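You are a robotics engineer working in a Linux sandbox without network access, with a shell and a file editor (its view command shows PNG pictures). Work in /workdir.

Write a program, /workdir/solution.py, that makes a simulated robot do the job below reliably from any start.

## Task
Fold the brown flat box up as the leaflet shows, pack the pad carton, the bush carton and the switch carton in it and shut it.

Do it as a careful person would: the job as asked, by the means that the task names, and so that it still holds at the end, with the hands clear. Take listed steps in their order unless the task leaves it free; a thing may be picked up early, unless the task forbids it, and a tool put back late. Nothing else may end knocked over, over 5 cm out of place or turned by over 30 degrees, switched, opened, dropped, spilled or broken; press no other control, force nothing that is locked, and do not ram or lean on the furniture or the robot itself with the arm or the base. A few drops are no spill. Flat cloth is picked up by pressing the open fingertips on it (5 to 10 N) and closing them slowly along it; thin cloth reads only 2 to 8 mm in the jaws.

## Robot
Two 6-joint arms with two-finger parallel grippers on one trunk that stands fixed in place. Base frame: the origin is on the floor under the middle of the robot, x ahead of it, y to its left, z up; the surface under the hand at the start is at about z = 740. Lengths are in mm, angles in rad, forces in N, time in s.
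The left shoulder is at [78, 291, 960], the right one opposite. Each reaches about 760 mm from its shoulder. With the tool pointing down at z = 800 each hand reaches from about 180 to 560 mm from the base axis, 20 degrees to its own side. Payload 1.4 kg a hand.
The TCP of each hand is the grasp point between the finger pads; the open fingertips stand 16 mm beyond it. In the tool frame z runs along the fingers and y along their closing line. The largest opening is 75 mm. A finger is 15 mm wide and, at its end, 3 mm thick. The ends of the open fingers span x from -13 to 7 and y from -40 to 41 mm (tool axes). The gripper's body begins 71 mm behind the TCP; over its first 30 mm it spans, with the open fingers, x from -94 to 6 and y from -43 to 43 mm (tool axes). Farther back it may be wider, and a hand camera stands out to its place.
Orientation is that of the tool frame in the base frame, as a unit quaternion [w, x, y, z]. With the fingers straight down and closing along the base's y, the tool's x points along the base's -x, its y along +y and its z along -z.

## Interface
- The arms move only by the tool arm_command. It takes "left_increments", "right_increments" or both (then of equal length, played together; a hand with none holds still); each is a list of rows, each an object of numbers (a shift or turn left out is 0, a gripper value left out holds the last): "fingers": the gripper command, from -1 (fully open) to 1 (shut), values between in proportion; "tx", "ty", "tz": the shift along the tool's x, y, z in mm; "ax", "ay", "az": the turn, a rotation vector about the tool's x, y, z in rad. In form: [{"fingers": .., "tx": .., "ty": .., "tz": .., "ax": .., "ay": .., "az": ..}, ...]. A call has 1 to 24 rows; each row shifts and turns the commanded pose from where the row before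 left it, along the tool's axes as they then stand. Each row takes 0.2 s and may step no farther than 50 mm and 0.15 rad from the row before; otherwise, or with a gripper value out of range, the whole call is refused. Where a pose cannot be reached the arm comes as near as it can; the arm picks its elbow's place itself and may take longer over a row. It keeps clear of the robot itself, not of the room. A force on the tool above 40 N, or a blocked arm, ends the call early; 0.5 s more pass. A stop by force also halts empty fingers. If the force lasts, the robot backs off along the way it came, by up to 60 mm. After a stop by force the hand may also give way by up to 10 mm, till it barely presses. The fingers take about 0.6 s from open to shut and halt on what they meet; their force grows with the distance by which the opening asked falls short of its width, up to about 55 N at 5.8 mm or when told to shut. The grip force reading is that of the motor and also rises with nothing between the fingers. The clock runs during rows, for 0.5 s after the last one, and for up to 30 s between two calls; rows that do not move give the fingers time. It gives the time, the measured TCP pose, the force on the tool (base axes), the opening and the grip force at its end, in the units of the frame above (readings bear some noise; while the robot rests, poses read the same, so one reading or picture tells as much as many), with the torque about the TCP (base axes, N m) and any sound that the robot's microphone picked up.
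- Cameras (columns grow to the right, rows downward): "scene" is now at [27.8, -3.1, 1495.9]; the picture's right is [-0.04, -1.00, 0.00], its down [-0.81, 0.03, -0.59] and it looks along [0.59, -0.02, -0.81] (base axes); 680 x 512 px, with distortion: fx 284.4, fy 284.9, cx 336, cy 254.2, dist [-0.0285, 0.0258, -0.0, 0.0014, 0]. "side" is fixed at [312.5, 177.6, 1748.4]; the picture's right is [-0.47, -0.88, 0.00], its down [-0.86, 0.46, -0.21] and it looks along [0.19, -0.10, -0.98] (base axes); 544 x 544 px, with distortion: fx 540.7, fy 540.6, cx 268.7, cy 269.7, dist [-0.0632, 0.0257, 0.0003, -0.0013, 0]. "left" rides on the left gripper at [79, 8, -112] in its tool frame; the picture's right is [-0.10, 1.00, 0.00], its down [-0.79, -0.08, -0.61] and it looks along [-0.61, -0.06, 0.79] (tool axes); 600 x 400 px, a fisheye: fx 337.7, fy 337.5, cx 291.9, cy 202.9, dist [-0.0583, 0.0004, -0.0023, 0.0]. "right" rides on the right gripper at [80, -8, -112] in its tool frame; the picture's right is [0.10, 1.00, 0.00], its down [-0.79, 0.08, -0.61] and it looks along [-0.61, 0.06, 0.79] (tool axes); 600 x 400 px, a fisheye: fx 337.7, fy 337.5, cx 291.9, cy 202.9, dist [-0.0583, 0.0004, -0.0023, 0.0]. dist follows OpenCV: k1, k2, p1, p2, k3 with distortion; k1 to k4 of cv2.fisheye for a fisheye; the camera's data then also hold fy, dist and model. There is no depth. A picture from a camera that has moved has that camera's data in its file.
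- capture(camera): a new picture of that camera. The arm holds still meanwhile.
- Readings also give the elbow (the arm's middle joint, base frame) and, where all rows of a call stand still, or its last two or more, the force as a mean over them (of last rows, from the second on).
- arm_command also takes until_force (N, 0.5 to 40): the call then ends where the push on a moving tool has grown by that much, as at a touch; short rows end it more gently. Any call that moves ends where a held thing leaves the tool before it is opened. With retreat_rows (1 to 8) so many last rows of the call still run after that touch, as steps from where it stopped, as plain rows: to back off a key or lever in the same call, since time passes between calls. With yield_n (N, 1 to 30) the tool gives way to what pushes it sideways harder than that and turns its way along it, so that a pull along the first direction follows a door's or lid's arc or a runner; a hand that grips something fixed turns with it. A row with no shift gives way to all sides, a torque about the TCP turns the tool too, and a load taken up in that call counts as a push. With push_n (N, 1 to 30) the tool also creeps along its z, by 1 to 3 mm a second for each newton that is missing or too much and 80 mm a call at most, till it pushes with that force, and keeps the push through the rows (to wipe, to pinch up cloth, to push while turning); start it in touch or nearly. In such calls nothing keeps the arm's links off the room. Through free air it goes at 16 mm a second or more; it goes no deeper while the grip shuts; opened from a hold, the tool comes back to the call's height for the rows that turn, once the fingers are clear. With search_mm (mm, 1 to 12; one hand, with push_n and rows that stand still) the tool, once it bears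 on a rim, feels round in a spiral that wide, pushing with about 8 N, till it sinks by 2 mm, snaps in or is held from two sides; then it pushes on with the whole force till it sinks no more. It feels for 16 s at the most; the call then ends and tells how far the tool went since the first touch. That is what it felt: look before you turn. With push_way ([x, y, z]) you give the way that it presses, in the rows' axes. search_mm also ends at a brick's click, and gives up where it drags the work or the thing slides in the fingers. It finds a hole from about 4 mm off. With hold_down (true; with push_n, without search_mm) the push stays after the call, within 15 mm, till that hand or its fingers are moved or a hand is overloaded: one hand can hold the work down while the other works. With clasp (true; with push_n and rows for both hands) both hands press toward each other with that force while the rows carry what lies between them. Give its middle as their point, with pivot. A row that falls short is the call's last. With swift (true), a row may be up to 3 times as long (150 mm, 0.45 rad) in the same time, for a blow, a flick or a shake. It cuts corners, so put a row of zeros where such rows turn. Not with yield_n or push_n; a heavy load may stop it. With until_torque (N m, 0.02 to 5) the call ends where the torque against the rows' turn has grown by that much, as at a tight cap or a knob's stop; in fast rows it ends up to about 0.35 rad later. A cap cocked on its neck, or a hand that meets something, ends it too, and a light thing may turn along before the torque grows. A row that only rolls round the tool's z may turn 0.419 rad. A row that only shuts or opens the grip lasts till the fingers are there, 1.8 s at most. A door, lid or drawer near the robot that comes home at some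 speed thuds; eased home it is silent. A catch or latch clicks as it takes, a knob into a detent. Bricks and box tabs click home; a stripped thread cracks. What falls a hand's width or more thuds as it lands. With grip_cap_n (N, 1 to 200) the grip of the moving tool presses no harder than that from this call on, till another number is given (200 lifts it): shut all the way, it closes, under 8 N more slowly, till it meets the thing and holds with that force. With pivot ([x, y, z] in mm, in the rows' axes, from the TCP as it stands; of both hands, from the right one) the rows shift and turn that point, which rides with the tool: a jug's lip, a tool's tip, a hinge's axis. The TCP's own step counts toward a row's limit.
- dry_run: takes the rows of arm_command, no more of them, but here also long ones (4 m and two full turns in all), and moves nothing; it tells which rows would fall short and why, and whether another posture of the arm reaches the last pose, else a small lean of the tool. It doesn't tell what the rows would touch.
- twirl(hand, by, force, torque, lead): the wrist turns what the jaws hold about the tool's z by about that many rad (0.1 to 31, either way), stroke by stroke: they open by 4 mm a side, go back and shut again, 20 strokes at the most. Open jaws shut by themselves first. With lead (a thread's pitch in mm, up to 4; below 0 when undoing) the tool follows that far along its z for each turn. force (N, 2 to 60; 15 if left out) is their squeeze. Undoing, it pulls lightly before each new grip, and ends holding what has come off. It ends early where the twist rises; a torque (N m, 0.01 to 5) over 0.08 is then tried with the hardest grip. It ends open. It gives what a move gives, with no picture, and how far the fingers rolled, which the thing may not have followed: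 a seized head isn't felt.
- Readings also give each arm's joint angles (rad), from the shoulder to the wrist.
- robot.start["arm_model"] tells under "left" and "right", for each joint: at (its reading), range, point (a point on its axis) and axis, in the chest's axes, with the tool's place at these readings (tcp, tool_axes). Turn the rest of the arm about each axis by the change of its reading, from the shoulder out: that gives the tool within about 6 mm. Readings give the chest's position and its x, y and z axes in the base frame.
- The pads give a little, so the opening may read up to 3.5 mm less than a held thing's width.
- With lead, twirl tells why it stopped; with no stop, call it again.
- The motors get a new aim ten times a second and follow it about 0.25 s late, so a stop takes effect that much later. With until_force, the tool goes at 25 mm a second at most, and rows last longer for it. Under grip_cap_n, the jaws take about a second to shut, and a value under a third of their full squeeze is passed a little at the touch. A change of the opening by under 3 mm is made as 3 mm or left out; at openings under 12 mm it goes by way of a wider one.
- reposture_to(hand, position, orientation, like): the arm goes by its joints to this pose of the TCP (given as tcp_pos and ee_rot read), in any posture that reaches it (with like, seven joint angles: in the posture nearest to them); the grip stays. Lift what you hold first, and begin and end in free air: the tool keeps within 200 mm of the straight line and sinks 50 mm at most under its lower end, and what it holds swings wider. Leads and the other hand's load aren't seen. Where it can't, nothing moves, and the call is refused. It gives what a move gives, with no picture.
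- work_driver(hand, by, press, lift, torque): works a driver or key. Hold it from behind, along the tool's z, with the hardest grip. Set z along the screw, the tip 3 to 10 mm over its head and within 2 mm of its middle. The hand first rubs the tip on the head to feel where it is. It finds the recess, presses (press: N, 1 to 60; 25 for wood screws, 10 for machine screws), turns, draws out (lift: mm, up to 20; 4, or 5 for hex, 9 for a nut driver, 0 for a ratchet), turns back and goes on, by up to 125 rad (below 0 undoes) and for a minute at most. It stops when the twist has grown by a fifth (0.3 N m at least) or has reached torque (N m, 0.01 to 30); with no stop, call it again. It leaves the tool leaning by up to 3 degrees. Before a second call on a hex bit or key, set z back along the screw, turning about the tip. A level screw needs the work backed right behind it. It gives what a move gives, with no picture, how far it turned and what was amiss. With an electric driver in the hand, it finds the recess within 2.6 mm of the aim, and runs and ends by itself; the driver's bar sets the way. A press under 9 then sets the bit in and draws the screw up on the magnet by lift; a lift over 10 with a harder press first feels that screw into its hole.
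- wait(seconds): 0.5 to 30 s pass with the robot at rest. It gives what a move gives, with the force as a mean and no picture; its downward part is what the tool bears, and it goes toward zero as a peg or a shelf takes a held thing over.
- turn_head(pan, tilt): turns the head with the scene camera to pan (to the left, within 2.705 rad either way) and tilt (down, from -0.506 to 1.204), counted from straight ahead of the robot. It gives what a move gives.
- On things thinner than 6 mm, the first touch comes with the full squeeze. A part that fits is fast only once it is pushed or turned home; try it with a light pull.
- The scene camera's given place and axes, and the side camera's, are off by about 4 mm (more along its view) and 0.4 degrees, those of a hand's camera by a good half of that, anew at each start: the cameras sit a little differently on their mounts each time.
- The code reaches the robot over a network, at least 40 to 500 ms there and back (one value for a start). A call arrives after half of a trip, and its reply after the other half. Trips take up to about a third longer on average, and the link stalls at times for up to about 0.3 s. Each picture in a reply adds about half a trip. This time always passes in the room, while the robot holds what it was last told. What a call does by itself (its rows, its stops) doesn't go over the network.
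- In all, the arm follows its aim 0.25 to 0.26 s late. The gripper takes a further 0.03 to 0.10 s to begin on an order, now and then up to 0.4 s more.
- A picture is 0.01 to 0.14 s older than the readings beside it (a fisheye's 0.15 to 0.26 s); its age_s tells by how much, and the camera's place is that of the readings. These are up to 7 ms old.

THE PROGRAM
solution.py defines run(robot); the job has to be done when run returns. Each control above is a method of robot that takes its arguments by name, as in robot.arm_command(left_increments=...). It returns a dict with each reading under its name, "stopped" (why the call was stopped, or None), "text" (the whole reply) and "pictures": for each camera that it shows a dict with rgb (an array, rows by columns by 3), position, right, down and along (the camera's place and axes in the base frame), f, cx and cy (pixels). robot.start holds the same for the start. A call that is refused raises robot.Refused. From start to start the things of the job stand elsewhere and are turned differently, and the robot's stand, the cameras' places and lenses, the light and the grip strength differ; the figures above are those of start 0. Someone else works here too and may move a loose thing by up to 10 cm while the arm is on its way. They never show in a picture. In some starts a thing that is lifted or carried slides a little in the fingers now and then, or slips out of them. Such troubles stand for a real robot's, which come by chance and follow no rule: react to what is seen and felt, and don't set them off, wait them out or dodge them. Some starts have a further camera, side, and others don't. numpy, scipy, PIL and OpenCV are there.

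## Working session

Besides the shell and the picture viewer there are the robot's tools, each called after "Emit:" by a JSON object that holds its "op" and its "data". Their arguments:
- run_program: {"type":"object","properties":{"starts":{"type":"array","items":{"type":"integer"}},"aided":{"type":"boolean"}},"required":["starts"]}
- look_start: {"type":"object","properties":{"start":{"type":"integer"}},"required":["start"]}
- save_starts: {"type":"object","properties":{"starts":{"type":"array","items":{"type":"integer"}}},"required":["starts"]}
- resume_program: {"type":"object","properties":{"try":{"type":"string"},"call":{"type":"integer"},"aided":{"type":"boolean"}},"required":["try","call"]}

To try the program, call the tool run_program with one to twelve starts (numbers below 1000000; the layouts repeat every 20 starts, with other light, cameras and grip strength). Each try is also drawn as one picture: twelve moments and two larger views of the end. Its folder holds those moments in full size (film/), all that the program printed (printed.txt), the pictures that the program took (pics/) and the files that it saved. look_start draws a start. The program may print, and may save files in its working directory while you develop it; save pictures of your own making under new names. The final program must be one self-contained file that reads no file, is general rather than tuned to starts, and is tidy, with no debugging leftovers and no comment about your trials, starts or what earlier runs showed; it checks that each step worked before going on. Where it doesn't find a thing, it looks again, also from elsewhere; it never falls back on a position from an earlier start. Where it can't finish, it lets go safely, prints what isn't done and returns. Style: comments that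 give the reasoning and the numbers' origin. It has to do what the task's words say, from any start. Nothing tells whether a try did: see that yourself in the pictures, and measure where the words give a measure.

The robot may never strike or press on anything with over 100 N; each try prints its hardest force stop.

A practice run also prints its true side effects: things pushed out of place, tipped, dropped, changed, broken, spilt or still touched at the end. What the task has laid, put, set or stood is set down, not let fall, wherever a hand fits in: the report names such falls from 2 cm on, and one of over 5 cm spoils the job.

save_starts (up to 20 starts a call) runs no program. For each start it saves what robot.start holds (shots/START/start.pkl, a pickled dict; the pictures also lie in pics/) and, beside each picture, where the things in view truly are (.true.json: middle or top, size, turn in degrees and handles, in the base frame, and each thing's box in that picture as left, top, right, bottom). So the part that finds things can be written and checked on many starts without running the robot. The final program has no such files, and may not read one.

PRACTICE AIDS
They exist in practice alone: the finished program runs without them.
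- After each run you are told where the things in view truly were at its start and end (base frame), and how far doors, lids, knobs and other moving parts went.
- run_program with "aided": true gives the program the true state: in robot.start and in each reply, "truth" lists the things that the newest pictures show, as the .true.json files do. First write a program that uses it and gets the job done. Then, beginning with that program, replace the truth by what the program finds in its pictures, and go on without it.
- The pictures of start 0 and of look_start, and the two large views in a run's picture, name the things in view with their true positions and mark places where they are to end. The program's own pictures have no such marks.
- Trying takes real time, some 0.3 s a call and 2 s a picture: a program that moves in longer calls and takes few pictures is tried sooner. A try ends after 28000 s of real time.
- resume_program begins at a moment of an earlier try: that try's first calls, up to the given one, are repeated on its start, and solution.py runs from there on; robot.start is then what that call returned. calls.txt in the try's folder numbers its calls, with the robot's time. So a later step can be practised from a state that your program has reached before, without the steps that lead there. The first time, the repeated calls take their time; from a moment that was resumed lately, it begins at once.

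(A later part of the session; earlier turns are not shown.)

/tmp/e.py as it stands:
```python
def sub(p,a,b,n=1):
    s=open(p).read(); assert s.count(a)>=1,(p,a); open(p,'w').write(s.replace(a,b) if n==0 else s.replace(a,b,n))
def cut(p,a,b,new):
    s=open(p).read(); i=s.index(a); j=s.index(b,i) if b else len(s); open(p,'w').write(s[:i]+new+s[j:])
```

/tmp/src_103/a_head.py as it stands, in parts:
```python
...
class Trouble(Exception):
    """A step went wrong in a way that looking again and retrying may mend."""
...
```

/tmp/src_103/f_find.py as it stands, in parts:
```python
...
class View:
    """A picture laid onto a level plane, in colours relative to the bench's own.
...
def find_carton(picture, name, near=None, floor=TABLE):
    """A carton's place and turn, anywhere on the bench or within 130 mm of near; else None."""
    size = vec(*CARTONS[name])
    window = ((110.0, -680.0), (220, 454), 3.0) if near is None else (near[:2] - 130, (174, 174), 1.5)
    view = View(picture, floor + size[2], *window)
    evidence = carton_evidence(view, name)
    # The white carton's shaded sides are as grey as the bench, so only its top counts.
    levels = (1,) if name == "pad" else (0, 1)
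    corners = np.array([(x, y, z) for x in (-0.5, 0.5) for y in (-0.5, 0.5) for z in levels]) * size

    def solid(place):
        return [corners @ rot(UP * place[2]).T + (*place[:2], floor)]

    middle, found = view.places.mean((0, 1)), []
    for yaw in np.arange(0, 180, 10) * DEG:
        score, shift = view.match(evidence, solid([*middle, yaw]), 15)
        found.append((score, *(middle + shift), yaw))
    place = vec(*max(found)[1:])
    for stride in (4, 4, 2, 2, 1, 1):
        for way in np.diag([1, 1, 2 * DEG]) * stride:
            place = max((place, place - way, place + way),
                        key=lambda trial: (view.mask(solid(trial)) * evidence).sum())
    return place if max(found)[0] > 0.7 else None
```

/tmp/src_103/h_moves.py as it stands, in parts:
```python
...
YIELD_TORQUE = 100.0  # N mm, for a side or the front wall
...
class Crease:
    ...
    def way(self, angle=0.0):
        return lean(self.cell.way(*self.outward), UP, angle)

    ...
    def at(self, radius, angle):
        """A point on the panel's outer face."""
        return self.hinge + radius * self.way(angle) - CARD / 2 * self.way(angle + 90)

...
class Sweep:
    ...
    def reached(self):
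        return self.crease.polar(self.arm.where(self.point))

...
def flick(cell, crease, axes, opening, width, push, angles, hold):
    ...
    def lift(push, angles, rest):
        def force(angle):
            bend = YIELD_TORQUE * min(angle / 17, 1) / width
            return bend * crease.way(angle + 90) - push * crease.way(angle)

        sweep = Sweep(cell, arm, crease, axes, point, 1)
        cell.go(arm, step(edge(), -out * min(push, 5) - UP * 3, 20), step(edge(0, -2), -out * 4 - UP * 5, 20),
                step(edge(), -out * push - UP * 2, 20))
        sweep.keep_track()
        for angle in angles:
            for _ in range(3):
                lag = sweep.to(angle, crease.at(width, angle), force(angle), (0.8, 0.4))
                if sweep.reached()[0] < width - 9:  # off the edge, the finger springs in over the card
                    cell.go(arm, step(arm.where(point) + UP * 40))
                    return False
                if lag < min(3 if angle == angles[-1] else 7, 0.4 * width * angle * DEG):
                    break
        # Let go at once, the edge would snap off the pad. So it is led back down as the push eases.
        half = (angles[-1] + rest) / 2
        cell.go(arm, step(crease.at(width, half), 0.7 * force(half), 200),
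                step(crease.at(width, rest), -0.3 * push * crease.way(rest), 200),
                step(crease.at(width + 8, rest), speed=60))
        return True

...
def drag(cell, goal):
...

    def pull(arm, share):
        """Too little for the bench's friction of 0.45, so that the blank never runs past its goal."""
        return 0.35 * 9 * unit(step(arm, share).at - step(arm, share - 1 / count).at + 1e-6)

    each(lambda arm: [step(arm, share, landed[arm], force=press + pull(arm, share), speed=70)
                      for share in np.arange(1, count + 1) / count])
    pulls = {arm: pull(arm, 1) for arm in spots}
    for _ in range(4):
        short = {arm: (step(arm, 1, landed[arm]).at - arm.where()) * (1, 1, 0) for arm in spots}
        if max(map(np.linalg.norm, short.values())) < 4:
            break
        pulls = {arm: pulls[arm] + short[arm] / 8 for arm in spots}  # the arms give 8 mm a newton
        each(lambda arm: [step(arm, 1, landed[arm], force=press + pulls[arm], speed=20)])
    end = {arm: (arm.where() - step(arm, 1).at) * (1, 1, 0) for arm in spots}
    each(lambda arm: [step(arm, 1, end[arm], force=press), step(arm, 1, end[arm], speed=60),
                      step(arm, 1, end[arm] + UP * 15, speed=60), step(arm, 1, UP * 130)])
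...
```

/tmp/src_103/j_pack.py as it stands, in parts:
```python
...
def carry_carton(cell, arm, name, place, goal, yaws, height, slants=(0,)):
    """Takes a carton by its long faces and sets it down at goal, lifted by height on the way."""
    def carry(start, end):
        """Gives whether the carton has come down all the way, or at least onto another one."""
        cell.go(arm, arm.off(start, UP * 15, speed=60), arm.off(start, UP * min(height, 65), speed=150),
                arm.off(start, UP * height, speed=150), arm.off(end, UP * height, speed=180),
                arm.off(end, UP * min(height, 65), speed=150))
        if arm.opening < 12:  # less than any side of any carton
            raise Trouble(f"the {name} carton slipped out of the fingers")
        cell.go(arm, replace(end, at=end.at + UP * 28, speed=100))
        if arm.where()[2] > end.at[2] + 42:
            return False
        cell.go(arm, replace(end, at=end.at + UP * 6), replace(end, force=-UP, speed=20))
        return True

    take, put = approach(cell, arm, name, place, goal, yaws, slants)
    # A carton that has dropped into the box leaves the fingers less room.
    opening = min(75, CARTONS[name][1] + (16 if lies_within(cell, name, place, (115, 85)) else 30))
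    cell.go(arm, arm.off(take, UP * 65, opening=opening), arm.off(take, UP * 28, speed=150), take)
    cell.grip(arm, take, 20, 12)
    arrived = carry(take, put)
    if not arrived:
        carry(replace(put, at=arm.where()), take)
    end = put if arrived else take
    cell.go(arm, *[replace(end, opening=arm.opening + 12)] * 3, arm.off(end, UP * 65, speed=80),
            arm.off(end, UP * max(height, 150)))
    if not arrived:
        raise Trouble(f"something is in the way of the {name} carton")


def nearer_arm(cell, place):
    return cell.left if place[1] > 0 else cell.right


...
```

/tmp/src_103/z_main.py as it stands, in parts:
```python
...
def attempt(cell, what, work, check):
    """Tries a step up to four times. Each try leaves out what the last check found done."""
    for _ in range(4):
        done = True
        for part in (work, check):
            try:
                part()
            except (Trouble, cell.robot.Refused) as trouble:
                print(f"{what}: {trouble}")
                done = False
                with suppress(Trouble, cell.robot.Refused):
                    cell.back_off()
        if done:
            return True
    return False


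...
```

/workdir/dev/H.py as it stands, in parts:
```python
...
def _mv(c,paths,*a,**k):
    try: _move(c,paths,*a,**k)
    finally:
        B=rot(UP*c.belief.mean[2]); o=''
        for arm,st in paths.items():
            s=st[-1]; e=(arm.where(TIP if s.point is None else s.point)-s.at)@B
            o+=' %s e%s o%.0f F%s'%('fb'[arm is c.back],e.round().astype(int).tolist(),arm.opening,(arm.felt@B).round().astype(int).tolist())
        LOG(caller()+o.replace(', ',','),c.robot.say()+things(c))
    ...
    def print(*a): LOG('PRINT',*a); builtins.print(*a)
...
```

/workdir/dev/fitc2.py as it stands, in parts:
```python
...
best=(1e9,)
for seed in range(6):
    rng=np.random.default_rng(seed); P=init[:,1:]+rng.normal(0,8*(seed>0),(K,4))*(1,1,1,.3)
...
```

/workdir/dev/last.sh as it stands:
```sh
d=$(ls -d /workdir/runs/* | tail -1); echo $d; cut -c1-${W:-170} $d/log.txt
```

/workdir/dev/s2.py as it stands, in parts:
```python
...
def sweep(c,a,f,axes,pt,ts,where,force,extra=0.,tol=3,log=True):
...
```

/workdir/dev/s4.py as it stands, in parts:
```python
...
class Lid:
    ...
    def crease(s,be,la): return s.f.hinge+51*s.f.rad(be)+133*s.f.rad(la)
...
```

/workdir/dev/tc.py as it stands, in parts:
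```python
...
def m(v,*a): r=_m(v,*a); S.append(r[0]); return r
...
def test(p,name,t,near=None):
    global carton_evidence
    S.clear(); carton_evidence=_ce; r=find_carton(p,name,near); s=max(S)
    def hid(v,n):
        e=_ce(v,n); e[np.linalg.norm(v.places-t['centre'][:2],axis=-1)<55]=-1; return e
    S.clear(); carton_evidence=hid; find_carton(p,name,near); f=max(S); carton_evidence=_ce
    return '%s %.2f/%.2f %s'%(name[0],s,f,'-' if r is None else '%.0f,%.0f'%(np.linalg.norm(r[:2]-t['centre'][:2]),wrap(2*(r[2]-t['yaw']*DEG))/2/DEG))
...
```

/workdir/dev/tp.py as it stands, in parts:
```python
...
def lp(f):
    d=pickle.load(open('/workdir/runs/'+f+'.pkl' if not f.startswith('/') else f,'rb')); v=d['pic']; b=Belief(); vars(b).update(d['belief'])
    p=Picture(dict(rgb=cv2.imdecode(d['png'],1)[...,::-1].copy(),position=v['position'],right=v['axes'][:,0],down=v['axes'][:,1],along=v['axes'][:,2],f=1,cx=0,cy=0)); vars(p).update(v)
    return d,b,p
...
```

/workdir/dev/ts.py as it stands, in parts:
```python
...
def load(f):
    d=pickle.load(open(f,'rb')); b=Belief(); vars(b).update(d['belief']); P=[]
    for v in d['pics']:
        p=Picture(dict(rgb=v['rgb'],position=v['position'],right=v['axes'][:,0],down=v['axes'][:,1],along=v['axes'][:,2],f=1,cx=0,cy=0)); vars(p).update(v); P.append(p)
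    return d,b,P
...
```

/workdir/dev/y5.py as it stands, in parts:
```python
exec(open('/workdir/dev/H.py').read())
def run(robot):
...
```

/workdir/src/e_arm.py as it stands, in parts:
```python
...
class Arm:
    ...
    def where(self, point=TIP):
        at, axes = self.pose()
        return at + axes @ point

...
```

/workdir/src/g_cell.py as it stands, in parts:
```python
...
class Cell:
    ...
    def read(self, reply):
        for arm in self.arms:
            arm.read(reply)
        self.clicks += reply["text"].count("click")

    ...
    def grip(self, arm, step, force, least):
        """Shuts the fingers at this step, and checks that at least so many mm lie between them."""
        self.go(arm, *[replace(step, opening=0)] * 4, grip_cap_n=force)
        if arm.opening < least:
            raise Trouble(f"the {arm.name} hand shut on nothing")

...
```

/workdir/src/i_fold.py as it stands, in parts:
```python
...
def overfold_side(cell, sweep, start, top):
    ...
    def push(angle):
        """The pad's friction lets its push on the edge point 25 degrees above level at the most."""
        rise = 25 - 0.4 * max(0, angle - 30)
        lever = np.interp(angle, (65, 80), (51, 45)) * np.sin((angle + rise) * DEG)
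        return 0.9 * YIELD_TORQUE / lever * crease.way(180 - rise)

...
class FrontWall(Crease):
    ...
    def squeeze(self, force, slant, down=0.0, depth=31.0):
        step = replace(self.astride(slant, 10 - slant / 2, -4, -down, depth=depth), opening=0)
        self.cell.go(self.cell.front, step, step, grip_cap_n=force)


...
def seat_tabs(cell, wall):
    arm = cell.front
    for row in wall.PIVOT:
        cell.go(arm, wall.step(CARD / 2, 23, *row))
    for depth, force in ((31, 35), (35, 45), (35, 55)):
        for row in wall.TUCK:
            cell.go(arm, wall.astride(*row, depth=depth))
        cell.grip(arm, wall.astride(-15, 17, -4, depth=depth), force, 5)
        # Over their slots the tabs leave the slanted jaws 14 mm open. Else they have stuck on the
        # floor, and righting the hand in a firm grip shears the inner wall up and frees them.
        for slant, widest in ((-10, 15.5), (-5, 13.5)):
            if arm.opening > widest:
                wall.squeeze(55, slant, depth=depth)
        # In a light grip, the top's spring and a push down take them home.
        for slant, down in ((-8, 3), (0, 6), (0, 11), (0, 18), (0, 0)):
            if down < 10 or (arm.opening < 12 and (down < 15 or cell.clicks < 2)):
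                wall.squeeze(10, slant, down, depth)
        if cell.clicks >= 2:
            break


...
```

Emit:
{"op": "resume_program", "data": {"try": "103_start16", "call": 253, "aided": true}}

```text
start 16: the program ran to its end; ended at 685 s after 106 calls; force stops 0; side effects: none; picture: runs/105_start16/film.png
truly, at the start (base frame, mm): brown flat box middle [334.0, 114.0, 741.0], turned 157.0 degrees; pad carton middle [342.0, 449.0, 748.0], turned 66.0 degrees; brown flat box inside top [333.0, 113.0, 743.0], turned 157.0 degrees; bush carton middle [304.0, -281.0, 750.0], turned 62.0 degrees; switch carton middle [577.0, -292.0, 751.0], turned -164.0 degrees; brown flat box lid middle [259.0, -59.0, 741.0], turned to -0.0 degrees (shut 90.0, open 0.0); brown flat box lid flap middle [225.0, -140.0, 741.0], turned to 0.0 degrees (shut 90.0, open 0.0); brown flat box back wall middle [295.0, 25.0, 741.0], turned to -0.0 degrees (shut 90.0, open 0.0); brown flat box left lid wing middle [365.0, -108.0, 741.0], turned to 0.0 degrees (shut 90.0, open 0.0); brown flat box right lid wing middle [151.0, -17.0, 741.0], turned to 0.0 degrees (shut 90.0, open 0.0); brown flat box right side middle [217.0, 165.0, 741.0], turned to 0.0 degrees (shut 90.0, open 0.0); brown flat box front wall middle [372.0, 204.0, 741.0], turned to -0.0 degrees (shut 90.0, open 0.0); brown flat box wall top middle [383.0, 230.0, 741.0], turned to -0.0 degrees (shut 90.0, open 0.0); brown flat box right front ear middle [255.0, 254.0, 741.0], turned to -0.0 degrees (shut 90.0, open 0.0); brown flat box left back ear middle [412.0, -25.0, 741.0], turned to 0.0 degrees (shut 90.0, open 0.0); brown flat box right back ear middle [179.0, 76.0, 741.0], turned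 to 0.0 degrees (shut 90.0, open 0.0)
truly, at the end (base frame, mm): brown flat box middle [365.0, -2.0, 741.0], turned 179.0 degrees; pad carton middle [342.0, 449.0, 748.0], turned 66.0 degrees; brown flat box inside top [365.0, -3.0, 743.0], turned 179.0 degrees; bush carton middle [290.0, -383.0, 750.0], turned 59.0 degrees; switch carton middle [495.0, -374.0, 751.0], turned -163.0 degrees; brown flat box lid flap middle [360.0, -278.0, 742.0], turned to 0.0 degrees (shut 90.0, open 0.0); brown flat box right lid wing middle [245.0, -192.0, 742.0], turned to 0.1 degrees (shut 90.0, open 0.0); brown flat box lid middle [362.0, -191.0, 742.0], turned to -0.1 degrees (shut 90.0, open 0.0); brown flat box left lid wing middle [478.0, -196.0, 742.0], turned to 0.1 degrees (shut 90.0, open 0.0); brown flat box wall top middle [367.0, 67.0, 793.0], turned to 79.2 degrees (shut 90.0, open 0.0); brown flat box back wall middle [363.0, -99.0, 742.0], turned to 0.1 degrees (shut 90.0, open 0.0); brown flat box right front ear middle [295.0, 68.0, 767.0], turned to 89.6 degrees (shut 90.0, open 0.0); brown flat box front wall middle [367.0, 70.0, 767.0], turned to 89.6 degrees (shut 90.0, open 0.0); brown flat box right back ear middle [291.0, -68.0, 767.0], turned to 91.6 degrees (shut 90.0, open 0.0); brown flat box inner wall middle [367.0, 63.0, 769.0], turned to 99.8 degrees (shut 90.0, open 0.0); brown flat box left back ear middle [436.0, -73.0, 766.0], turned to 86.9 degrees (shut 90.0, open 0.0)
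truly, parts that move: brown flat box lid turns from 90 (shut) to 0 (open) degrees: -0 at the start, -0.3 to 0.1 on the way, -0.1 at the end; brown flat box lid flap turns from 90 (shut) to 0 (open) degrees: 0 at the start, 0 to 0.1 on the way, 0 at the end; brown flat box back wall turns from 90 (shut) to 0 (open) degrees: -0 at the start, -0.3 to 0.8 on the way, 0.1 at the end; brown flat box left lid wing turns from 90 (shut) to 0 (open) degrees: 0 at the start, 0 to 0.2 on the way, 0.1 at the end; brown flat box right lid wing turns from 90 (shut) to 0 (open) degrees: 0 at the start, 0 to 0.1 on the way, 0.1 at the end; brown flat box right side turns from 90 (shut) to 0 (open) degrees: 0 at the start, 0 to 91 on the way, 90.3 at the end; brown flat box front wall turns from 90 (shut) to 0 (open) degrees: -0 at the start, -0 to 90.7 on the way, 89.6 at the end; brown flat box wall top turns from 90 (shut) to 0 (open) degrees: -0 at the start, -0.2 to 98.6 on the way, 79.2 at the end
roll the front wall over: the tabs have not clicked home
```

```bash
cd /workdir; sh dev/last.sh | sed -n '/^fold_front/,$p' | grep -vE "^(lift|flick|touch|press|__init)" | tail -60
```

```text
fold_front:214 f e[2,0,-3] o28 F[-2,2,-1] #311 box [366, -2, 741] 179.0 t0 front=52 top=58 inner=31
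leave:99 b e[-1,2,-2] o0 F[-2,-1,-1] #312 
sights:189 f e[2,-1,3] o28 F[3,1,-1] b e[0,-1,-1] o0 F[2,-1,-2] #313 
   fit p314 247 dbox [6.  2.2] 0.1 front:0/52 top:0/58 inner:0/31 e+-:96/90
sights:198 f e[3,-1,0] o75 F[-1,0,1] #315 
sights:200 f e[2,1,-1] o75 F[0,2,0] #318 
sights:198 b e[1,1,1] o75 F[3,4,-1] #319 
sights:200 b e[2,0,-3] o75 F[-2,0,-1] #322 
   scan {'front': (48, 52.1), 'top': (48, 58.0), 'inner': (48, 30.7)}
   fit p320 465 dbox [5.6 2.4] 0.2 top:47/58 inner:47/31 e+-:96/90
   fit p320 209 dbox [4.5 2.1] 0.2 top:47/58 inner:46/31 e+-:96/90
   fit p320 160 dbox [5.1 0.1] 0.2 top:50/58 inner:40/31 e+-:96/90
PRINT roll the front wall over: the tabs have not clicked home
back_off:128 f e[1,1,0] o75 F[0,-1,-1] #323 
back_off:128 b e[0,-1,-2] o75 F[0,0,-1] #324 
back_off:130 f e[2,0,0] o75 F[0,1,1] b e[1,-1,-2] o75 F[0,0,0] #325 
   fit p327 111 dbox [2.6 2.5] 0.6 top:51/58 inner:40/31 s-:97/92 e+-:96/90 e--:96/90
raise_bent_strip:169 f e[4,-2,-6] o50 F[0,-2,1] #331 box [366, -1, 741] 179.0 t0 front=84 top=65
seat_tabs:177 f e[3,-1,-9] o45 F[0,-1,2] #332 top=81 inner=40
seat_tabs:177 f e[3,-1,-8] o42 F[0,-2,1] #333 inner=46
seat_tabs:177 f e[4,-1,-8] o38 F[3,-4,0] #334 front=87 top=86 inner=47
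seat_tabs:177 f e[4,-1,-8] o33 F[4,-7,0] #335 front=90 top=93 inner=49
seat_tabs:177 b e[-1,0,2] o0 F[1,2,21] #339 box [365, 1, 741] 179.0 t0 front=89 top=97 inner=55
seat_tabs:177 f e[5,-3,-7] o29 F[3,-10,1] #340 front=90
seat_tabs:177 f e[5,-3,-7] o29 F[3,-10,1] #340 
seat_tabs:180 f e[4,-1,-5] o29 F[4,-10,-2] #341 box [365, 1, 742] 179.0 t0 inner=59
seat_tabs:180 f e[3,0,-2] o33 F[3,-8,1] #342 box [365, 1, 742] 179.0 t1 
seat_tabs:180 b e[-1,-1,2] o0 F[1,3,20] #346 box [365, -1, 741] 179.0 t0 top=81 inner=84
seat_tabs:180 f e[3,2,2] o26 F[3,-7,0] #347 inner=81
seat_tabs:180 f e[3,2,2] o26 F[3,-7,0] #347 
seat_tabs:180 f e[2,2,2] o22 F[-1,-3,1] #348 top=74 inner=95 e+-=92
seat_tabs:181 f e[2,1,3] o14 F[0,-5,2] #349 box [365, -2, 741] 179.0 t0 top=70 inner=110 e+-=90
seat_tabs:186 f e[3,0,3] o9 F[-2,-5,1] #350 top=59 inner=120
seat_tabs:190 f e[3,1,3] o11 F[-1,-5,4] #351 top=67 inner=113
   ! 352 heard: click, click
seat_tabs:190 f e[2,0,-1] o9 F[-1,-2,6] #352 top=80 inner=101
seat_tabs:190 f e[2,0,-2] o9 F[-1,-1,13] #353 
seat_tabs:190 f e[2,0,-3] o9 F[3,-4,1] #354 
fold_front:214 f e[0,2,-3] o30 F[-1,2,-1] #355 
leave:99 b e[1,-1,0] o0 F[-1,-2,-1] #356 
check_front:226 f e[1,0,0] o30 F[1,0,-1] b e[1,-1,0] o0 F[3,-2,0] #357 
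   fit p359 275 dbox [5. 3.] 0.2 top:83/79 inner:97/100
== 9 fold up the back call 359 t 684.6 real 253
```

```bash
cd /workdir; python3 - <<'EOF'
exec(open('/tmp/e.py').read())
sub('src/i_fold.py','''            if arm.opening > widest:
                wall.squeeze(55, slant, depth=depth)''','''            if arm.opening < widest:
                break
            wall.squeeze(55, slant, depth=depth)''')
EOF
grep -c "side', .*stands" runs/103*/log.txt | tr '\n' ' '; for s in 4 9; do echo; echo "-- $s"; sed -n '/^== 5/,/^== 6/p' runs/103_start$s/log.txt | grep -E "^(lift|fold_side|overfold|PRINT)" | head -26 | tail -19 | cut -c1-130; done
```

```text
runs/103_start0/log.txt:2 runs/103_start1/log.txt:1 runs/103_start10/log.txt:0 runs/103_start12/log.txt:0 runs/103_start14/log.txt:2 runs/103_start15/log.txt:0 runs/103_start16/log.txt:0 runs/103_start3/log.txt:1 runs/103_start4/log.txt:1 runs/103_start6/log.txt:1 runs/103_start7/log.txt:0 runs/103_start9/log.txt:0 
-- 4
lift:143 f e[-2,-5,0] o51 F[6,0,0] #146 
lift:148 f e[-3,-3,-3] o51 F[5,2,-2] #147 box [393, 31, 741] 180.0 t0 s+=7
lift:148 f e[-3,-5,-4] o51 F[7,-1,-3] #148 box [394, 32, 741] 179.0 t0 s+=19
lift:148 f e[-3,-5,-2] o51 F[7,1,-1] #149 s+=35
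lift:156 f e[-1,-2,1] o50 F[-1,3,-1] #150 s+=14
fold_side:88 f e[2,-1,-1] o50 F[-1,1,-1] #151 
overfold_side:46 f e[-5,3,2] o50 F[4,-1,1] #152 
overfold_side:49 f e[-3,2,1] o50 F[3,0,-4] #153 s+=25
overfold_side:49 f e[-5,2,1] o50 F[0,1,-2] #154 s+=13
overfold_side:49 f e[-12,4,4] o50 F[2,-1,0] #155 
overfold_side:49 f e[-8,1,3] o50 F[3,-2,1] #156 
overfold_side:56 f e[-7,0,2] o50 F[2,0,1] #157 
overfold_side:56 f e[-2,0,1] o50 F[2,-1,0] #158 
overfold_side:56 f e[-1,1,1] o50 F[2,-1,2] #159 
overfold_side:60 f e[-13,-8,-5] o50 F[0,0,1] #160 
overfold_side:64 f e[2,-2,-3] o50 F[-1,0,-2] #162 
PRINT fold up the near side: ('side', 1) stands at 10 degrees
fold_side:77 f e[1,-1,-1] o75 F[0,0,1] #175 
fold_side:90 f e[1,-2,-1] o50 F[3,-2,0] #177 

-- 9
lift:143 f e[0,-2,0] o51 F[7,-2,0] #146 box [385, 30, 741] 180.0 t0 
lift:148 f e[-1,-1,-2] o51 F[8,1,-3] #147 box [386, 30, 741] 180.0 t0 s+=8
lift:148 f e[-1,-3,-4] o51 F[6,-1,-4] #148 box [387, 31, 741] 179.0 t0 s+=19
lift:148 f e[-1,-3,-3] o51 F[10,0,-1] #149 s+=34
lift:156 f e[1,-4,0] o50 F[-2,1,-1] #150 s+=14
fold_side:88 f e[1,-1,-2] o50 F[-1,2,-1] #151 
overfold_side:46 f e[-3,3,1] o50 F[5,-1,1] #152 
overfold_side:49 f e[-1,2,-1] o50 F[4,1,-3] #153 s+=25
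overfold_side:49 f e[6,0,-3] o50 F[4,0,-3] #154 s+=33
overfold_side:49 f e[13,-1,-3] o51 F[7,-3,-1] #155 s+=44
overfold_side:49 f e[7,-1,0] o50 F[6,-2,2] #156 s+=75
overfold_side:56 f e[-6,4,3] o50 F[5,0,0] #157 s+=107
overfold_side:56 f e[-6,5,2] o50 F[4,0,2] #158 s+=123
overfold_side:56 f e[-5,6,3] o50 F[5,0,3] #159 s+=135
overfold_side:60 f e[-5,6,3] o50 F[4,0,7] #160 s+=137 e++=-4 e+-=-4
overfold_side:60 f e[-5,6,3] o50 F[4,0,8] #161 s+=140 e++=-9 e+-=-9
overfold_side:60 f e[-5,6,3] o50 F[4,1,9] #162 s+=142 e++=-14 e+-=-14
overfold_side:60 f e[-6,6,3] o50 F[6,1,10] #163 s+=144 e++=-19 e+-=-19
overfold_side:60 f e[-6,6,3] o50 F[5,1,13] #164 s+=146 e++=-26 e+-=-26
```

```bash
cd /workdir; sed -n '/^== 4/,/^== 5/p' runs/103_start6/log.txt | grep -E "^(overfold|PRINT|   !|back_off|   scan)" | head -24 | tail -19| cut -c1-200; for d in runs/103_*; do echo "$d $(sed -n '/^== 4/,/^== 6/p' $d/log.txt | grep -E "^overfold_side:60" | sed -E 's/.*F\[([^]]*)\].*s[+-]=([0-9]+).*/\2/; s/^overfold.*/./' | tr '\n' ' ')"; done
```

```text
overfold_side:56 f e[3,2,1] o50 F[-6,1,2] #80 s-=106
overfold_side:56 f e[9,2,-4] o50 F[-6,2,1] #81 s-=134
overfold_side:56 f e[1,2,1] o50 F[-4,0,4] #82 
overfold_side:60 f e[1,2,1] o50 F[-3,1,7] #83 s-=136 e-+=-3 e--=-3
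overfold_side:60 f e[1,3,1] o50 F[-5,1,7] #84 s-=138 e-+=-7 e--=-7
overfold_side:60 f e[1,4,0] o50 F[-6,1,10] #85 s-=142 e-+=-13 e--=-13
overfold_side:60 f e[1,5,1] o50 F[-5,0,9] #86 e-+=-18 e--=-18
   ! 87 stopped in row 1 (left hand): the arm was blocked (hand on something outside); the commanded pose is now the measured one
overfold_side:60 f e[-13,8,3] o50 F[-2,0,1] #89 box [330, 17, 741] -179.0 t0 s-=105 e-+=-6 e--=-6
PRINT fold up the far side: stopped in row 1 (left hand): the arm was blocked (hand on something outside); the commanded pose is now the measured one
back_off:120 f e[0,-3,-3] o70 F[2,0,-2] #90 box [324, 18, 742] -177.0 t0 s-=81
back_off:120 b e[1,-1,-1] o70 F[-2,-1,2] #91 box [326, 19, 741] -177.0 t0 
back_off:122 f e[1,1,0] o70 F[3,2,-2] b e[1,-2,0] o70 F[2,-2,0] #92 
   scan {'s-': (86, 81.0)}
   scan {'e-+': (-2, -5.6)}
   scan {'e--': (-2, -5.6)}
PRINT fold up the far side: ('side', -1) stands at 84 degrees
back_off:120 f e[1,1,-2] o75 F[-1,0,0] #101 
back_off:120 b e[1,0,-2] o75 F[-1,0,-1] #102 
runs/103_start0 . 137 140 142 144 147 . . . 138 141 144 146 148 
runs/103_start1 136 139 142 . 145 148 . . 139 142 144 147 
runs/103_start10 138 141 . 144 . 138 141 143 145 
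runs/103_start12 . . 138 140 142 136 138 141 144 147 
runs/103_start14 . 139 141 143 145 148 . 135 137 139 141 143 145 
runs/103_start15 137 138 141 143 . 147 138 140 143 145 
runs/103_start16 136 139 141 143 146 148 137 140 142 144 146 
runs/103_start3 137 139 141 143 144 147 . 138 140 142 145 148 
runs/103_start4 . 139 140 143 145 148 . 138 140 142 144 147 
runs/103_start6 136 138 142 . 105 138 142 144 . 147 137 139 141 . 145 147 
runs/103_start7 
runs/103_start9 137 139 141 143 . 137 140 142 144 146 
```

```bash
cd /workdir; cat > /tmp/p1.py <<'EOF'
exec(open('/tmp/e.py').read())
p='src/i_fold.py'
sub(p,'''        """The pad's friction lets its push on the edge point 25 degrees above level at the most."""''','''        """The pad's friction lets its push on the edge point 25 degrees above level at the most.

        A further push toward the crease turns nothing, but keeps the pad from sliding off.
        """''')
sub(p,'''        return 0.9 * YIELD_TORQUE / lever * crease.way(180 - rise)''','''        inward = np.interp(angle, (48, 84), (2.5, 0))
        return 0.9 * YIELD_TORQUE / lever * crease.way(180 - rise) - inward * crease.way(angle)''')
p='src/h_moves.py'
sub(p,'''                if sweep.reached()[0] < width - 9:  # off the edge, the finger springs in over the card
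''','''                # Off the edge, the finger springs in over the card.
                if (arm.where(point) - crease.hinge) @ crease.way(angle) < width - 9:
''')
p='src/j_pack.py'
sub(p,'''    cell.grip(arm, take, 20, 12)
''','''    if arm.where()[2] > take.at[2] + 9:
        raise Trouble(f"a finger has come down on the {name} carton")
    cell.grip(arm, take, 20, 12)
''')
p='src/z_main.py'
sub(p,'up to four times','up to six times'); sub(p,'range(4)','range(6)')
p='dev/H.py'
sub(p,"o%.0f F%s'%(","o%.0f L%.0f F%s'%("); sub(p,"arm.opening,(arm.felt","arm.opening,np.linalg.norm(arm.command[0]-arm.reading[0]),(arm.felt")
EOF
python3 /tmp/p1.py; grep -h "^carry_carton:7[89]\|^carry_carton:8[0-9]" runs/103_*/log.txt | sed -E 's/^(carry_carton:[0-9]+) . e\[([^]]*)\].*/\1 \2/' | awk -F'[ ,]' '{print $1, $4}' | sort | uniq -c | head -30; cat dev/tp.py | head -20
cat > /tmp/t5.py <<'EOF'
import re,glob
out=[]
for d in sorted(glob.glob('/workdir/runs/10[23]_*')):
    L=open(d+'/log.txt').read().split('\n')
    for i,l in enumerate(L):
        if l.startswith('approach') and L[i+1].startswith('   fit') and L[i+2].startswith('   find'):
            out.append((d.split('/')[-1]+'/p%03d'%int(re.search(r'p(\d+)',L[i+1])[1]),L[i+2].split()[1]))
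print(len(out)); import pickle; pickle.dump(out,open('/tmp/near.pkl','wb'))
EOF
python3 /tmp/t5.py
```

```text
      2 carry_carton:85 -1
      2 carry_carton:85 -2
      1 carry_carton:85 -3
     11 carry_carton:85 0
     13 carry_carton:85 1
      7 carry_carton:85 2
      2 carry_carton:85 3
      1 carry_carton:85 4
      1 carry_carton:85 5
      7 carry_carton:86 -1
     15 carry_carton:86 -2
     11 carry_carton:86 -3
      1 carry_carton:86 -4
      1 carry_carton:86 -5
      2 carry_carton:86 0
      3 carry_carton:86 1
import os,sys; os.chdir('/tmp')
exec(open('/workdir/dev/ts.py').read())
def lp(f):
    d=pickle.load(open('/workdir/runs/'+f+'.pkl' if not f.startswith('/') else f,'rb')); v=d['pic']; b=Belief(); vars(b).update(d['belief'])
    p=Picture(dict(rgb=cv2.imdecode(d['png'],1)[...,::-1].copy(),position=v['position'],right=v['axes'][:,0],down=v['axes'][:,1],along=v['axes'][:,2],f=1,cx=0,cy=0)); vars(p).update(v)
    return d,b,p
def show(ims,cols=3,sc=1):
    h=max(i.shape[0] for i in ims); w=max(i.shape[1] for i in ims); M=np.zeros((h*((len(ims)+cols-1)//cols),w*cols,3),'u1')
    for k,i in enumerate(ims):
        i=i if i.ndim==3 else np.dstack([i]*3); M[k//cols*h:k//cols*h+i.shape[0],k%cols*w:k%cols*w+i.shape[1]]=i
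    cv2.imwrite('/workdir/pics/m.png',cv2.resize(M,None,fx=sc,fy=sc,interpolation=cv2.INTER_AREA)[...,::-1])
def zoom(im): return cv2.resize(im[220:380,220:460],None,fx=2.5,fy=2.5,interpolation=cv2.INTER_CUBIC) if im.shape[0]==512 else im
def dots(p,sh):
    im=p.rgb.copy()
    for u in silhouette(sh,p)[2]:
        if np.abs(u).max()<3000: cv2.circle(im,tuple(u.round().astype(int).tolist()),0,(255,0,0),-1)
    return im
48
```

```bash
cd /workdir; cat > /tmp/t6.py <<'EOF'
import sys; sys.argv=['x','none'][:1]+['--']
src=open('/workdir/dev/tc.py').read().split("if sys.argv[1]")[0]; exec(src)
BAND=[15]
View.match=lambda v,e,s,b: m(v,e,s,BAND[0])
rows=[]
for f,n in pickle.load(open('/tmp/near.pkl','rb')):
    d,b,p=lp(f); t=d['T'][n]; o=[]
    for BAND[0] in (15,9): o.append(test(p,n,t,vec(*t['centre'][:2])))
    rows.append((n,o[0][2:6],f,o))
for r in sorted(rows): print(r[2][2:],*r[3])
EOF
python3 /tmp/t6.py | awk '{print}' | column -c 200
```

```text
bash: column: command not found
```

```bash
cd /workdir; python3 /tmp/t6.py | paste - - 
```

```text
3_start7/p068 b 0.45/0.44 - b 0.39/0.28 -	3_start7/p048 b 0.46/0.44 - b 0.40/0.28 -
3_start7/p078 b 0.48/0.44 - b 0.43/0.29 -	3_start7/p058 b 0.63/0.41 - b 0.62/0.27 -
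3_start3/p462 b 0.90/0.36 6,1 b 0.90/0.22 6,1	3_start10/p384 b 0.91/0.48 9,2 b 0.90/0.34 9,2
3_start1/p048 b 0.92/0.45 7,0 b 0.88/0.30 7,0	3_start4/p048 b 0.92/0.43 7,0 b 0.88/0.28 7,0
3_start0/p499 b 0.93/0.45 7,2 b 0.90/0.30 7,2	3_start14/p048 b 0.93/0.44 4,0 b 0.90/0.31 4,0
3_start14/p500 b 0.93/0.44 3,0 b 0.90/0.30 3,0	3_start4/p434 b 0.93/0.44 6,1 b 0.91/0.28 6,1
3_start6/p548 b 0.93/0.44 12,3 b 0.89/0.30 12,3	3_start9/p418 b 0.93/0.40 5,-1 b 0.90/0.27 5,-1
3_start16/p048 b 0.94/0.41 9,2 b 0.92/0.28 9,2	3_start9/p048 b 0.94/0.45 8,0 b 0.92/0.32 8,0
3_start12/p402 b 0.95/0.43 9,1 b 0.93/0.28 9,1	3_start15/p049 b 0.95/0.43 9,0 b 0.93/0.30 9,0
3_start0/p048 b 0.96/0.43 10,1 b 0.94/0.28 10,1	3_start3/p048 p 0.69/0.37 - p 0.74/0.40 4,-2
3_start3/p058 p 0.79/0.36 2,0 p 0.79/0.36 2,0	3_start3/p448 p 0.80/0.27 0,0 p 0.79/0.17 0,0
3_start3/p068 p 0.81/0.38 2,0 p 0.79/0.35 2,0	3_start3/p082 p 0.82/0.37 2,0 p 0.80/0.35 2,0
3_start4/p421 p 0.86/0.41 4,2 p 0.88/0.45 4,2	3_start10/p371 p 0.87/0.29 4,0 p 0.88/0.24 4,0
3_start9/p404 p 0.91/0.28 3,0 p 0.90/0.18 3,-2	3_start12/p388 p 0.93/0.29 1,1 p 0.92/0.19 1,1
3_start14/p486 p 0.93/0.36 6,1 p 0.94/0.15 6,1	3_start6/p533 p 0.94/0.29 8,0 p 0.92/0.20 8,0
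3_start0/p486 p 0.95/0.29 4,0 p 0.94/0.14 4,0	3_start12/p048 p 0.95/0.28 4,1 p 0.93/0.15 4,1
3_start1/p060 s 0.71/0.45 38,0 s 0.61/0.31 -	3_start10/p398 s 0.82/0.39 12,2 s 0.82/0.24 12,2
3_start16/p059 s 0.90/0.41 10,2 s 0.89/0.29 10,2	3_start4/p448 s 0.93/0.45 5,1 s 0.89/0.31 5,1
3_start9/p432 s 0.93/0.45 6,-0 s 0.90/0.30 6,-0	3_start0/p514 s 0.94/0.43 7,0 s 0.92/0.28 7,0
3_start1/p062 s 0.94/0.44 3,2 s 0.91/0.31 3,2	3_start1/p064 s 0.94/0.41 2,2 s 0.91/0.28 3,2
3_start12/p416 s 0.94/0.44 8,1 s 0.92/0.29 8,1	3_start15/p060 s 0.94/0.44 7,1 s 0.92/0.31 7,1
3_start15/p072 s 0.94/0.44 7,0 s 0.91/0.30 7,0	3_start3/p476 s 0.94/0.44 6,1 s 0.92/0.29 6,1
3_start14/p514 s 0.95/0.44 3,2 s 0.93/0.30 3,2	3_start6/p563 s 0.95/0.44 12,3 s 0.92/0.29 12,3
3_start0/p060 s 0.96/0.44 4,0 s 0.95/0.29 4,0	3_start9/p060 s 0.96/0.44 6,1 s 0.95/0.29 6,1
```

```bash
cd /workdir; python3 - <<'EOF'
exec(open('/tmp/e.py').read())
sub('src/j_pack.py',"XXXX" if 0 else "def nearer_arm","def nearer_arm")
sub('src/f_find.py',"    return place if max(found)[0] > 0.7 else None","    # Other things match by up to 0.5 from close by, and by more in the head's coarse view.\n    return place if max(found)[0] > (0.7 if near is None else 0.6) else None")
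EOF
rm -rf /tmp/src_106; cp -r src /tmp/src_106; sh dev/use.sh; python3 -c "
import glob
s=''.join(open(f).read() for f in sorted(glob.glob('src/*.py'))); compile(s,'x','exec')"
```

```text
(no output)
```

Emit:
{"op": "run_program", "data": {"starts": [21,35,36,27,37,38,25,39,22,28,31,33], "aided": true}}

```text
start 21: the program ran to its end; ended at 1236 s after 609 calls; force stops 1, the hardest at 40 N; side effects: none; picture: runs/106_start21/film.png
truly, at the start (base frame, mm): brown flat box middle [453.0, 179.0, 741.0], turned 145.0 degrees; pad carton middle [451.0, 482.0, 748.0], turned 143.0 degrees; brown flat box inside top [452.0, 178.0, 743.0], turned 145.0 degrees; bush carton middle [496.0, -337.0, 750.0], turned -166.0 degrees; switch carton middle [561.0, -79.0, 751.0], turned -78.0 degrees; brown flat box right side middle [349.0, 252.0, 741.0], turned to 0.0 degrees (shut 90.0, open 0.0); brown flat box right back ear middle [294.0, 172.0, 741.0], turned to 0.0 degrees (shut 90.0, open 0.0); brown flat box right front ear middle [404.0, 332.0, 741.0], turned to -0.0 degrees (shut 90.0, open 0.0); brown flat box back wall middle [398.0, 99.0, 741.0], turned to -0.0 degrees (shut 90.0, open 0.0); brown flat box right lid wing middle [248.0, 87.0, 741.0], turned to 0.0 degrees (shut 90.0, open 0.0); brown flat box front wall middle [509.0, 259.0, 741.0], turned to -0.0 degrees (shut 90.0, open 0.0); brown flat box lid middle [346.0, 24.0, 741.0], turned to 0.0 degrees (shut 90.0, open 0.0); brown flat box wall top middle [525.0, 283.0, 741.0], turned to -0.0 degrees (shut 90.0, open 0.0); brown flat box inner wall middle [541.0, 306.0, 741.0], turned to -0.0 degrees (shut 90.0, open 0.0); brown flat box left side middle [558.0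, 107.0, 741.0], turned to 0.0 degrees (shut 90.0, open 0.0); brown flat box left back ear middle [503.0, 27.0, 741.0], turned to 0.0 degrees (shut 90.0, open 0.0)
truly, at the end (base frame, mm): brown flat box middle [368.0, 4.0, 741.0], turned 180.0 degrees; pad carton middle [367.0, 0.0, 751.0], turned 90.0 degrees; brown flat box inside top [368.0, 3.0, 743.0], turned 180.0 degrees; bush carton middle [426.0, 1.0, 753.0], turned -90.0 degrees; switch carton middle [310.0, 4.0, 754.0], turned 91.0 degrees; brown flat box wall top middle [368.0, 73.0, 793.0], turned to 83.1 degrees (shut 90.0, open 0.0); brown flat box right front ear middle [296.0, 73.0, 766.0], turned to 89.6 degrees (shut 90.0, open 0.0); brown flat box front wall middle [368.0, 76.0, 767.0], turned to 89.5 degrees (shut 90.0, open 0.0); brown flat box right back ear middle [295.0, -63.0, 766.0], turned to 91.6 degrees (shut 90.0, open 0.0); brown flat box back wall middle [368.0, -68.0, 767.0], turned to 87.7 degrees (shut 90.0, open 0.0); brown flat box inner wall middle [368.0, 69.0, 768.0], turned to 96.0 degrees (shut 90.0, open 0.0); brown flat box lid flap middle [368.0, 65.0, 769.0], turned to 86.4 degrees (shut 90.0, open 0.0); brown flat box left front ear middle [440.0, 73.0, 766.0], turned to 89.6 degrees (shut 90.0, open 0.0); brown flat box left back ear middle [440.0, -63.0, 766.0], turned to 91.1 degrees (shut 90.0, open 0.0)
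truly, parts that move: brown flat box right side turns from 90 (shut) to 0 (open) degrees: 0 at the start, 0 to 147.2 on the way, 91.2 at the end; brown flat box right back ear turns from 90 (shut) to 0 (open) degrees: 0 at the start, -29.6 to 164.8 on the way, 91.6 at the end; brown flat box right front ear turns from 90 (shut) to 0 (open) degrees: -0 at the start, -29.7 to 166.2 on the way, 89.6 at the end; brown flat box back wall turns from 90 (shut) to 0 (open) degrees: -0 at the start, -10.6 to 90.5 on the way, 87.7 at the end; brown flat box right lid wing turns from 90 (shut) to 0 (open) degrees: 0 at the start, 0 to 156.8 on the way, 92.3 at the end; brown flat box front wall turns from 90 (shut) to 0 (open) degrees: -0 at the start, -8.8 to 90.7 on the way, 89.5 at the end; brown flat box lid turns from 90 (shut) to 0 (open) degrees: 0 at the start, -1.4 to 93.4 on the way, 93.4 at the end; brown flat box wall top turns from 90 (shut) to 0 (open) degrees: -0 at the start, -0.3 to 98.7 on the way, 83.1 at the end
fold in the back ears: stopped in row 17 (left hand): the force on the tool passed its limit at 40 N (the readings are from after the stop); the commanded pose is now the measured one
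fold in the back ears: ('ear', -1, 1) stands at 5 degrees
pack the pad carton: the left hand shut on nothing
pack the pad carton: the pad carton does not lie in its place

start 35: the program ran to its end; ended at 1116 s after 569 calls; force stops 0; side effects: none; picture: runs/106_start35/film.png
truly, at the start (base frame, mm): brown flat box middle [280.0, 196.0, 741.0], turned -157.0 degrees; pad carton middle [398.0, 462.0, 748.0], turned 147.0 degrees; brown flat box inside top [280.0, 195.0, 743.0], turned -157.0 degrees; bush carton middle [590.0, -127.0, 750.0], turned 112.0 degrees; switch carton middle [402.0, -322.0, 751.0], turned 45.0 degrees; brown flat box front wall middle [241.0, 286.0, 741.0], turned to -0.0 degrees (shut 90.0, open 0.0); brown flat box wall top middle [230.0, 312.0, 741.0], turned to -0.0 degrees (shut 90.0, open 0.0); brown flat box inner wall middle [219.0, 338.0, 741.0], turned to -0.0 degrees (shut 90.0, open 0.0); brown flat box left front ear middle [358.0, 336.0, 741.0], turned to -0.0 degrees (shut 90.0, open 0.0); brown flat box left side middle [397.0, 246.0, 741.0], turned to 0.0 degrees (shut 90.0, open 0.0); brown flat box back wall middle [318.0, 107.0, 741.0], turned to -0.0 degrees (shut 90.0, open 0.0); brown flat box right side middle [163.0, 146.0, 741.0], turned to 0.0 degrees (shut 90.0, open 0.0); brown flat box left back ear middle [435.0, 158.0, 741.0], turned to 0.0 degrees (shut 90.0, open 0.0); brown flat box right back ear middle [201.0, 57.0, 741.0], turned to 0.0 degrees (shut 90.0, open 0.0); brown flat box lid middle [355.0, 22.0, 741.0], turned to -0.0 degrees (shut 90.0, open 0.0); brown flat box left lid wing middle [463.0, 65.0, 741.0], turned to 0.0 degrees (shut 90.0, open 0.0)
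truly, at the end (base frame, mm): brown flat box middle [367.0, 2.0, 741.0], turned -180.0 degrees; pad carton middle [365.0, -5.0, 751.0], turned 90.0 degrees; brown flat box inside top [367.0, 0.0, 743.0], turned -180.0 degrees; bush carton middle [426.0, 1.0, 753.0], turned -89.0 degrees; switch carton middle [309.0, -1.0, 754.0], turned -89.0 degrees; brown flat box wall top middle [367.0, 70.0, 793.0], turned to 81.1 degrees (shut 90.0, open 0.0); brown flat box front wall middle [367.0, 74.0, 767.0], turned to 89.5 degrees (shut 90.0, open 0.0); brown flat box right back ear middle [294.0, -66.0, 767.0], turned to 91.0 degrees (shut 90.0, open 0.0); brown flat box inner wall middle [367.0, 66.0, 768.0], turned to 98.0 degrees (shut 90.0, open 0.0); brown flat box back wall middle [367.0, -71.0, 767.0], turned to 87.7 degrees (shut 90.0, open 0.0); brown flat box lid flap middle [367.0, 62.0, 769.0], turned to 86.5 degrees (shut 90.0, open 0.0); brown flat box left front ear middle [438.0, 70.0, 766.0], turned to 89.6 degrees (shut 90.0, open 0.0); brown flat box left back ear middle [439.0, -66.0, 766.0], turned to 90.7 degrees (shut 90.0, open 0.0)
truly, parts that move: brown flat box front wall turns from 90 (shut) to 0 (open) degrees: -0 at the start, -5.6 to 90.6 on the way, 89.5 at the end; brown flat box wall top turns from 90 (shut) to 0 (open) degrees: -0 at the start, -0.3 to 98.2 on the way, 81.1 at the end; brown flat box inner wall turns from 90 (shut) to 0 (open) degrees: -0 at the start, -0 to 119.8 on the way, 98 at the end; brown flat box left front ear turns from 90 (shut) to 0 (open) degrees: -0 at the start, -76 to 157.8 on the way, 89.6 at the end; brown flat box left side turns from 90 (shut) to 0 (open) degrees: 0 at the start, 0 to 160.1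 on the way, 91.3 at the end; brown flat box back wall turns from 90 (shut) to 0 (open) degrees: -0 at the start, -9.1 to 90.5 on the way, 87.7 at the end; brown flat box right side turns from 90 (shut) to 0 (open) degrees: 0 at the start, 0 to 149.3 on the way, 89.8 at the end; brown flat box left back ear turns from 90 (shut) to 0 (open) degrees: 0 at the start, -76 to 153.9 on the way, 90.7 at the end
pack the pad carton: the pad carton slipped out of the fingers
pack the pad carton: the pad carton does not lie in its place

start 36: the program ran to its end; ended at 1051 s after 552 calls; force stops 0; side effects: none; picture: runs/106_start36/film.png
truly, at the start (base frame, mm): brown flat box middle [334.0, 114.0, 741.0], turned 157.0 degrees; pad carton middle [342.0, 449.0, 748.0], turned 66.0 degrees; brown flat box inside top [333.0, 113.0, 743.0], turned 157.0 degrees; bush carton middle [304.0, -281.0, 750.0], turned 62.0 degrees; switch carton middle [577.0, -292.0, 751.0], turned -164.0 degrees; brown flat box front wall middle [372.0, 204.0, 741.0], turned to -0.0 degrees (shut 90.0, open 0.0); brown flat box wall top middle [383.0, 230.0, 741.0], turned to -0.0 degrees (shut 90.0, open 0.0); brown flat box inner wall middle [395.0, 256.0, 741.0], turned to -0.0 degrees (shut 90.0, open 0.0); brown flat box right front ear middle [255.0, 254.0, 741.0], turned to -0.0 degrees (shut 90.0, open 0.0); brown flat box right side middle [217.0, 165.0, 741.0], turned to 0.0 degrees (shut 90.0, open 0.0); brown flat box left front ear middle [489.0, 154.0, 741.0], turned to -0.0 degrees (shut 90.0, open 0.0); brown flat box lid middle [259.0, -59.0, 741.0], turned to -0.0 degrees (shut 90.0, open 0.0); brown flat box left side middle [451.0, 64.0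, 741.0], turned to 0.0 degrees (shut 90.0, open 0.0); brown flat box back wall middle [295.0, 25.0, 741.0], turned to -0.0 degrees (shut 90.0, open 0.0); brown flat box lid flap middle [225.0, -140.0, 741.0], turned to 0.0 degrees (shut 90.0, open 0.0); brown flat box right lid wing middle [151.0, -17.0, 741.0], turned to 0.0 degrees (shut 90.0, open 0.0)
truly, at the end (base frame, mm): brown flat box middle [369.0, 2.0, 741.0], turned -180.0 degrees; pad carton middle [370.0, 1.0, 751.0], turned -90.0 degrees; brown flat box inside top [369.0, 0.0, 743.0], turned -180.0 degrees; bush carton middle [428.0, 1.0, 753.0], turned -90.0 degrees; switch carton middle [313.0, 0.0, 754.0], turned -89.0 degrees; brown flat box wall top middle [369.0, 70.0, 793.0], turned to 83.0 degrees (shut 90.0, open 0.0); brown flat box right back ear middle [297.0, -66.0, 766.0], turned to 92.1 degrees (shut 90.0, open 0.0); brown flat box right front ear middle [297.0, 69.0, 767.0], turned to 89.6 degrees (shut 90.0, open 0.0); brown flat box back wall middle [370.0, -71.0, 767.0], turned to 87.8 degrees (shut 90.0, open 0.0); brown flat box front wall middle [369.0, 73.0, 767.0], turned to 89.5 degrees (shut 90.0, open 0.0); brown flat box inner wall middle [369.0, 66.0, 768.0], turned to 96.1 degrees (shut 90.0, open 0.0); brown flat box lid flap middle [369.0, 62.0, 769.0], turned to 86.5 degrees (shut 90.0, open 0.0); brown flat box left front ear middle [440.0, 70.0, 766.0], turned to 89.6 degrees (shut 90.0, open 0.0); brown flat box left back ear middle [442.0, -66.0, 766.0], turned to 90.4 degrees (shut 90.0, open 0.0)
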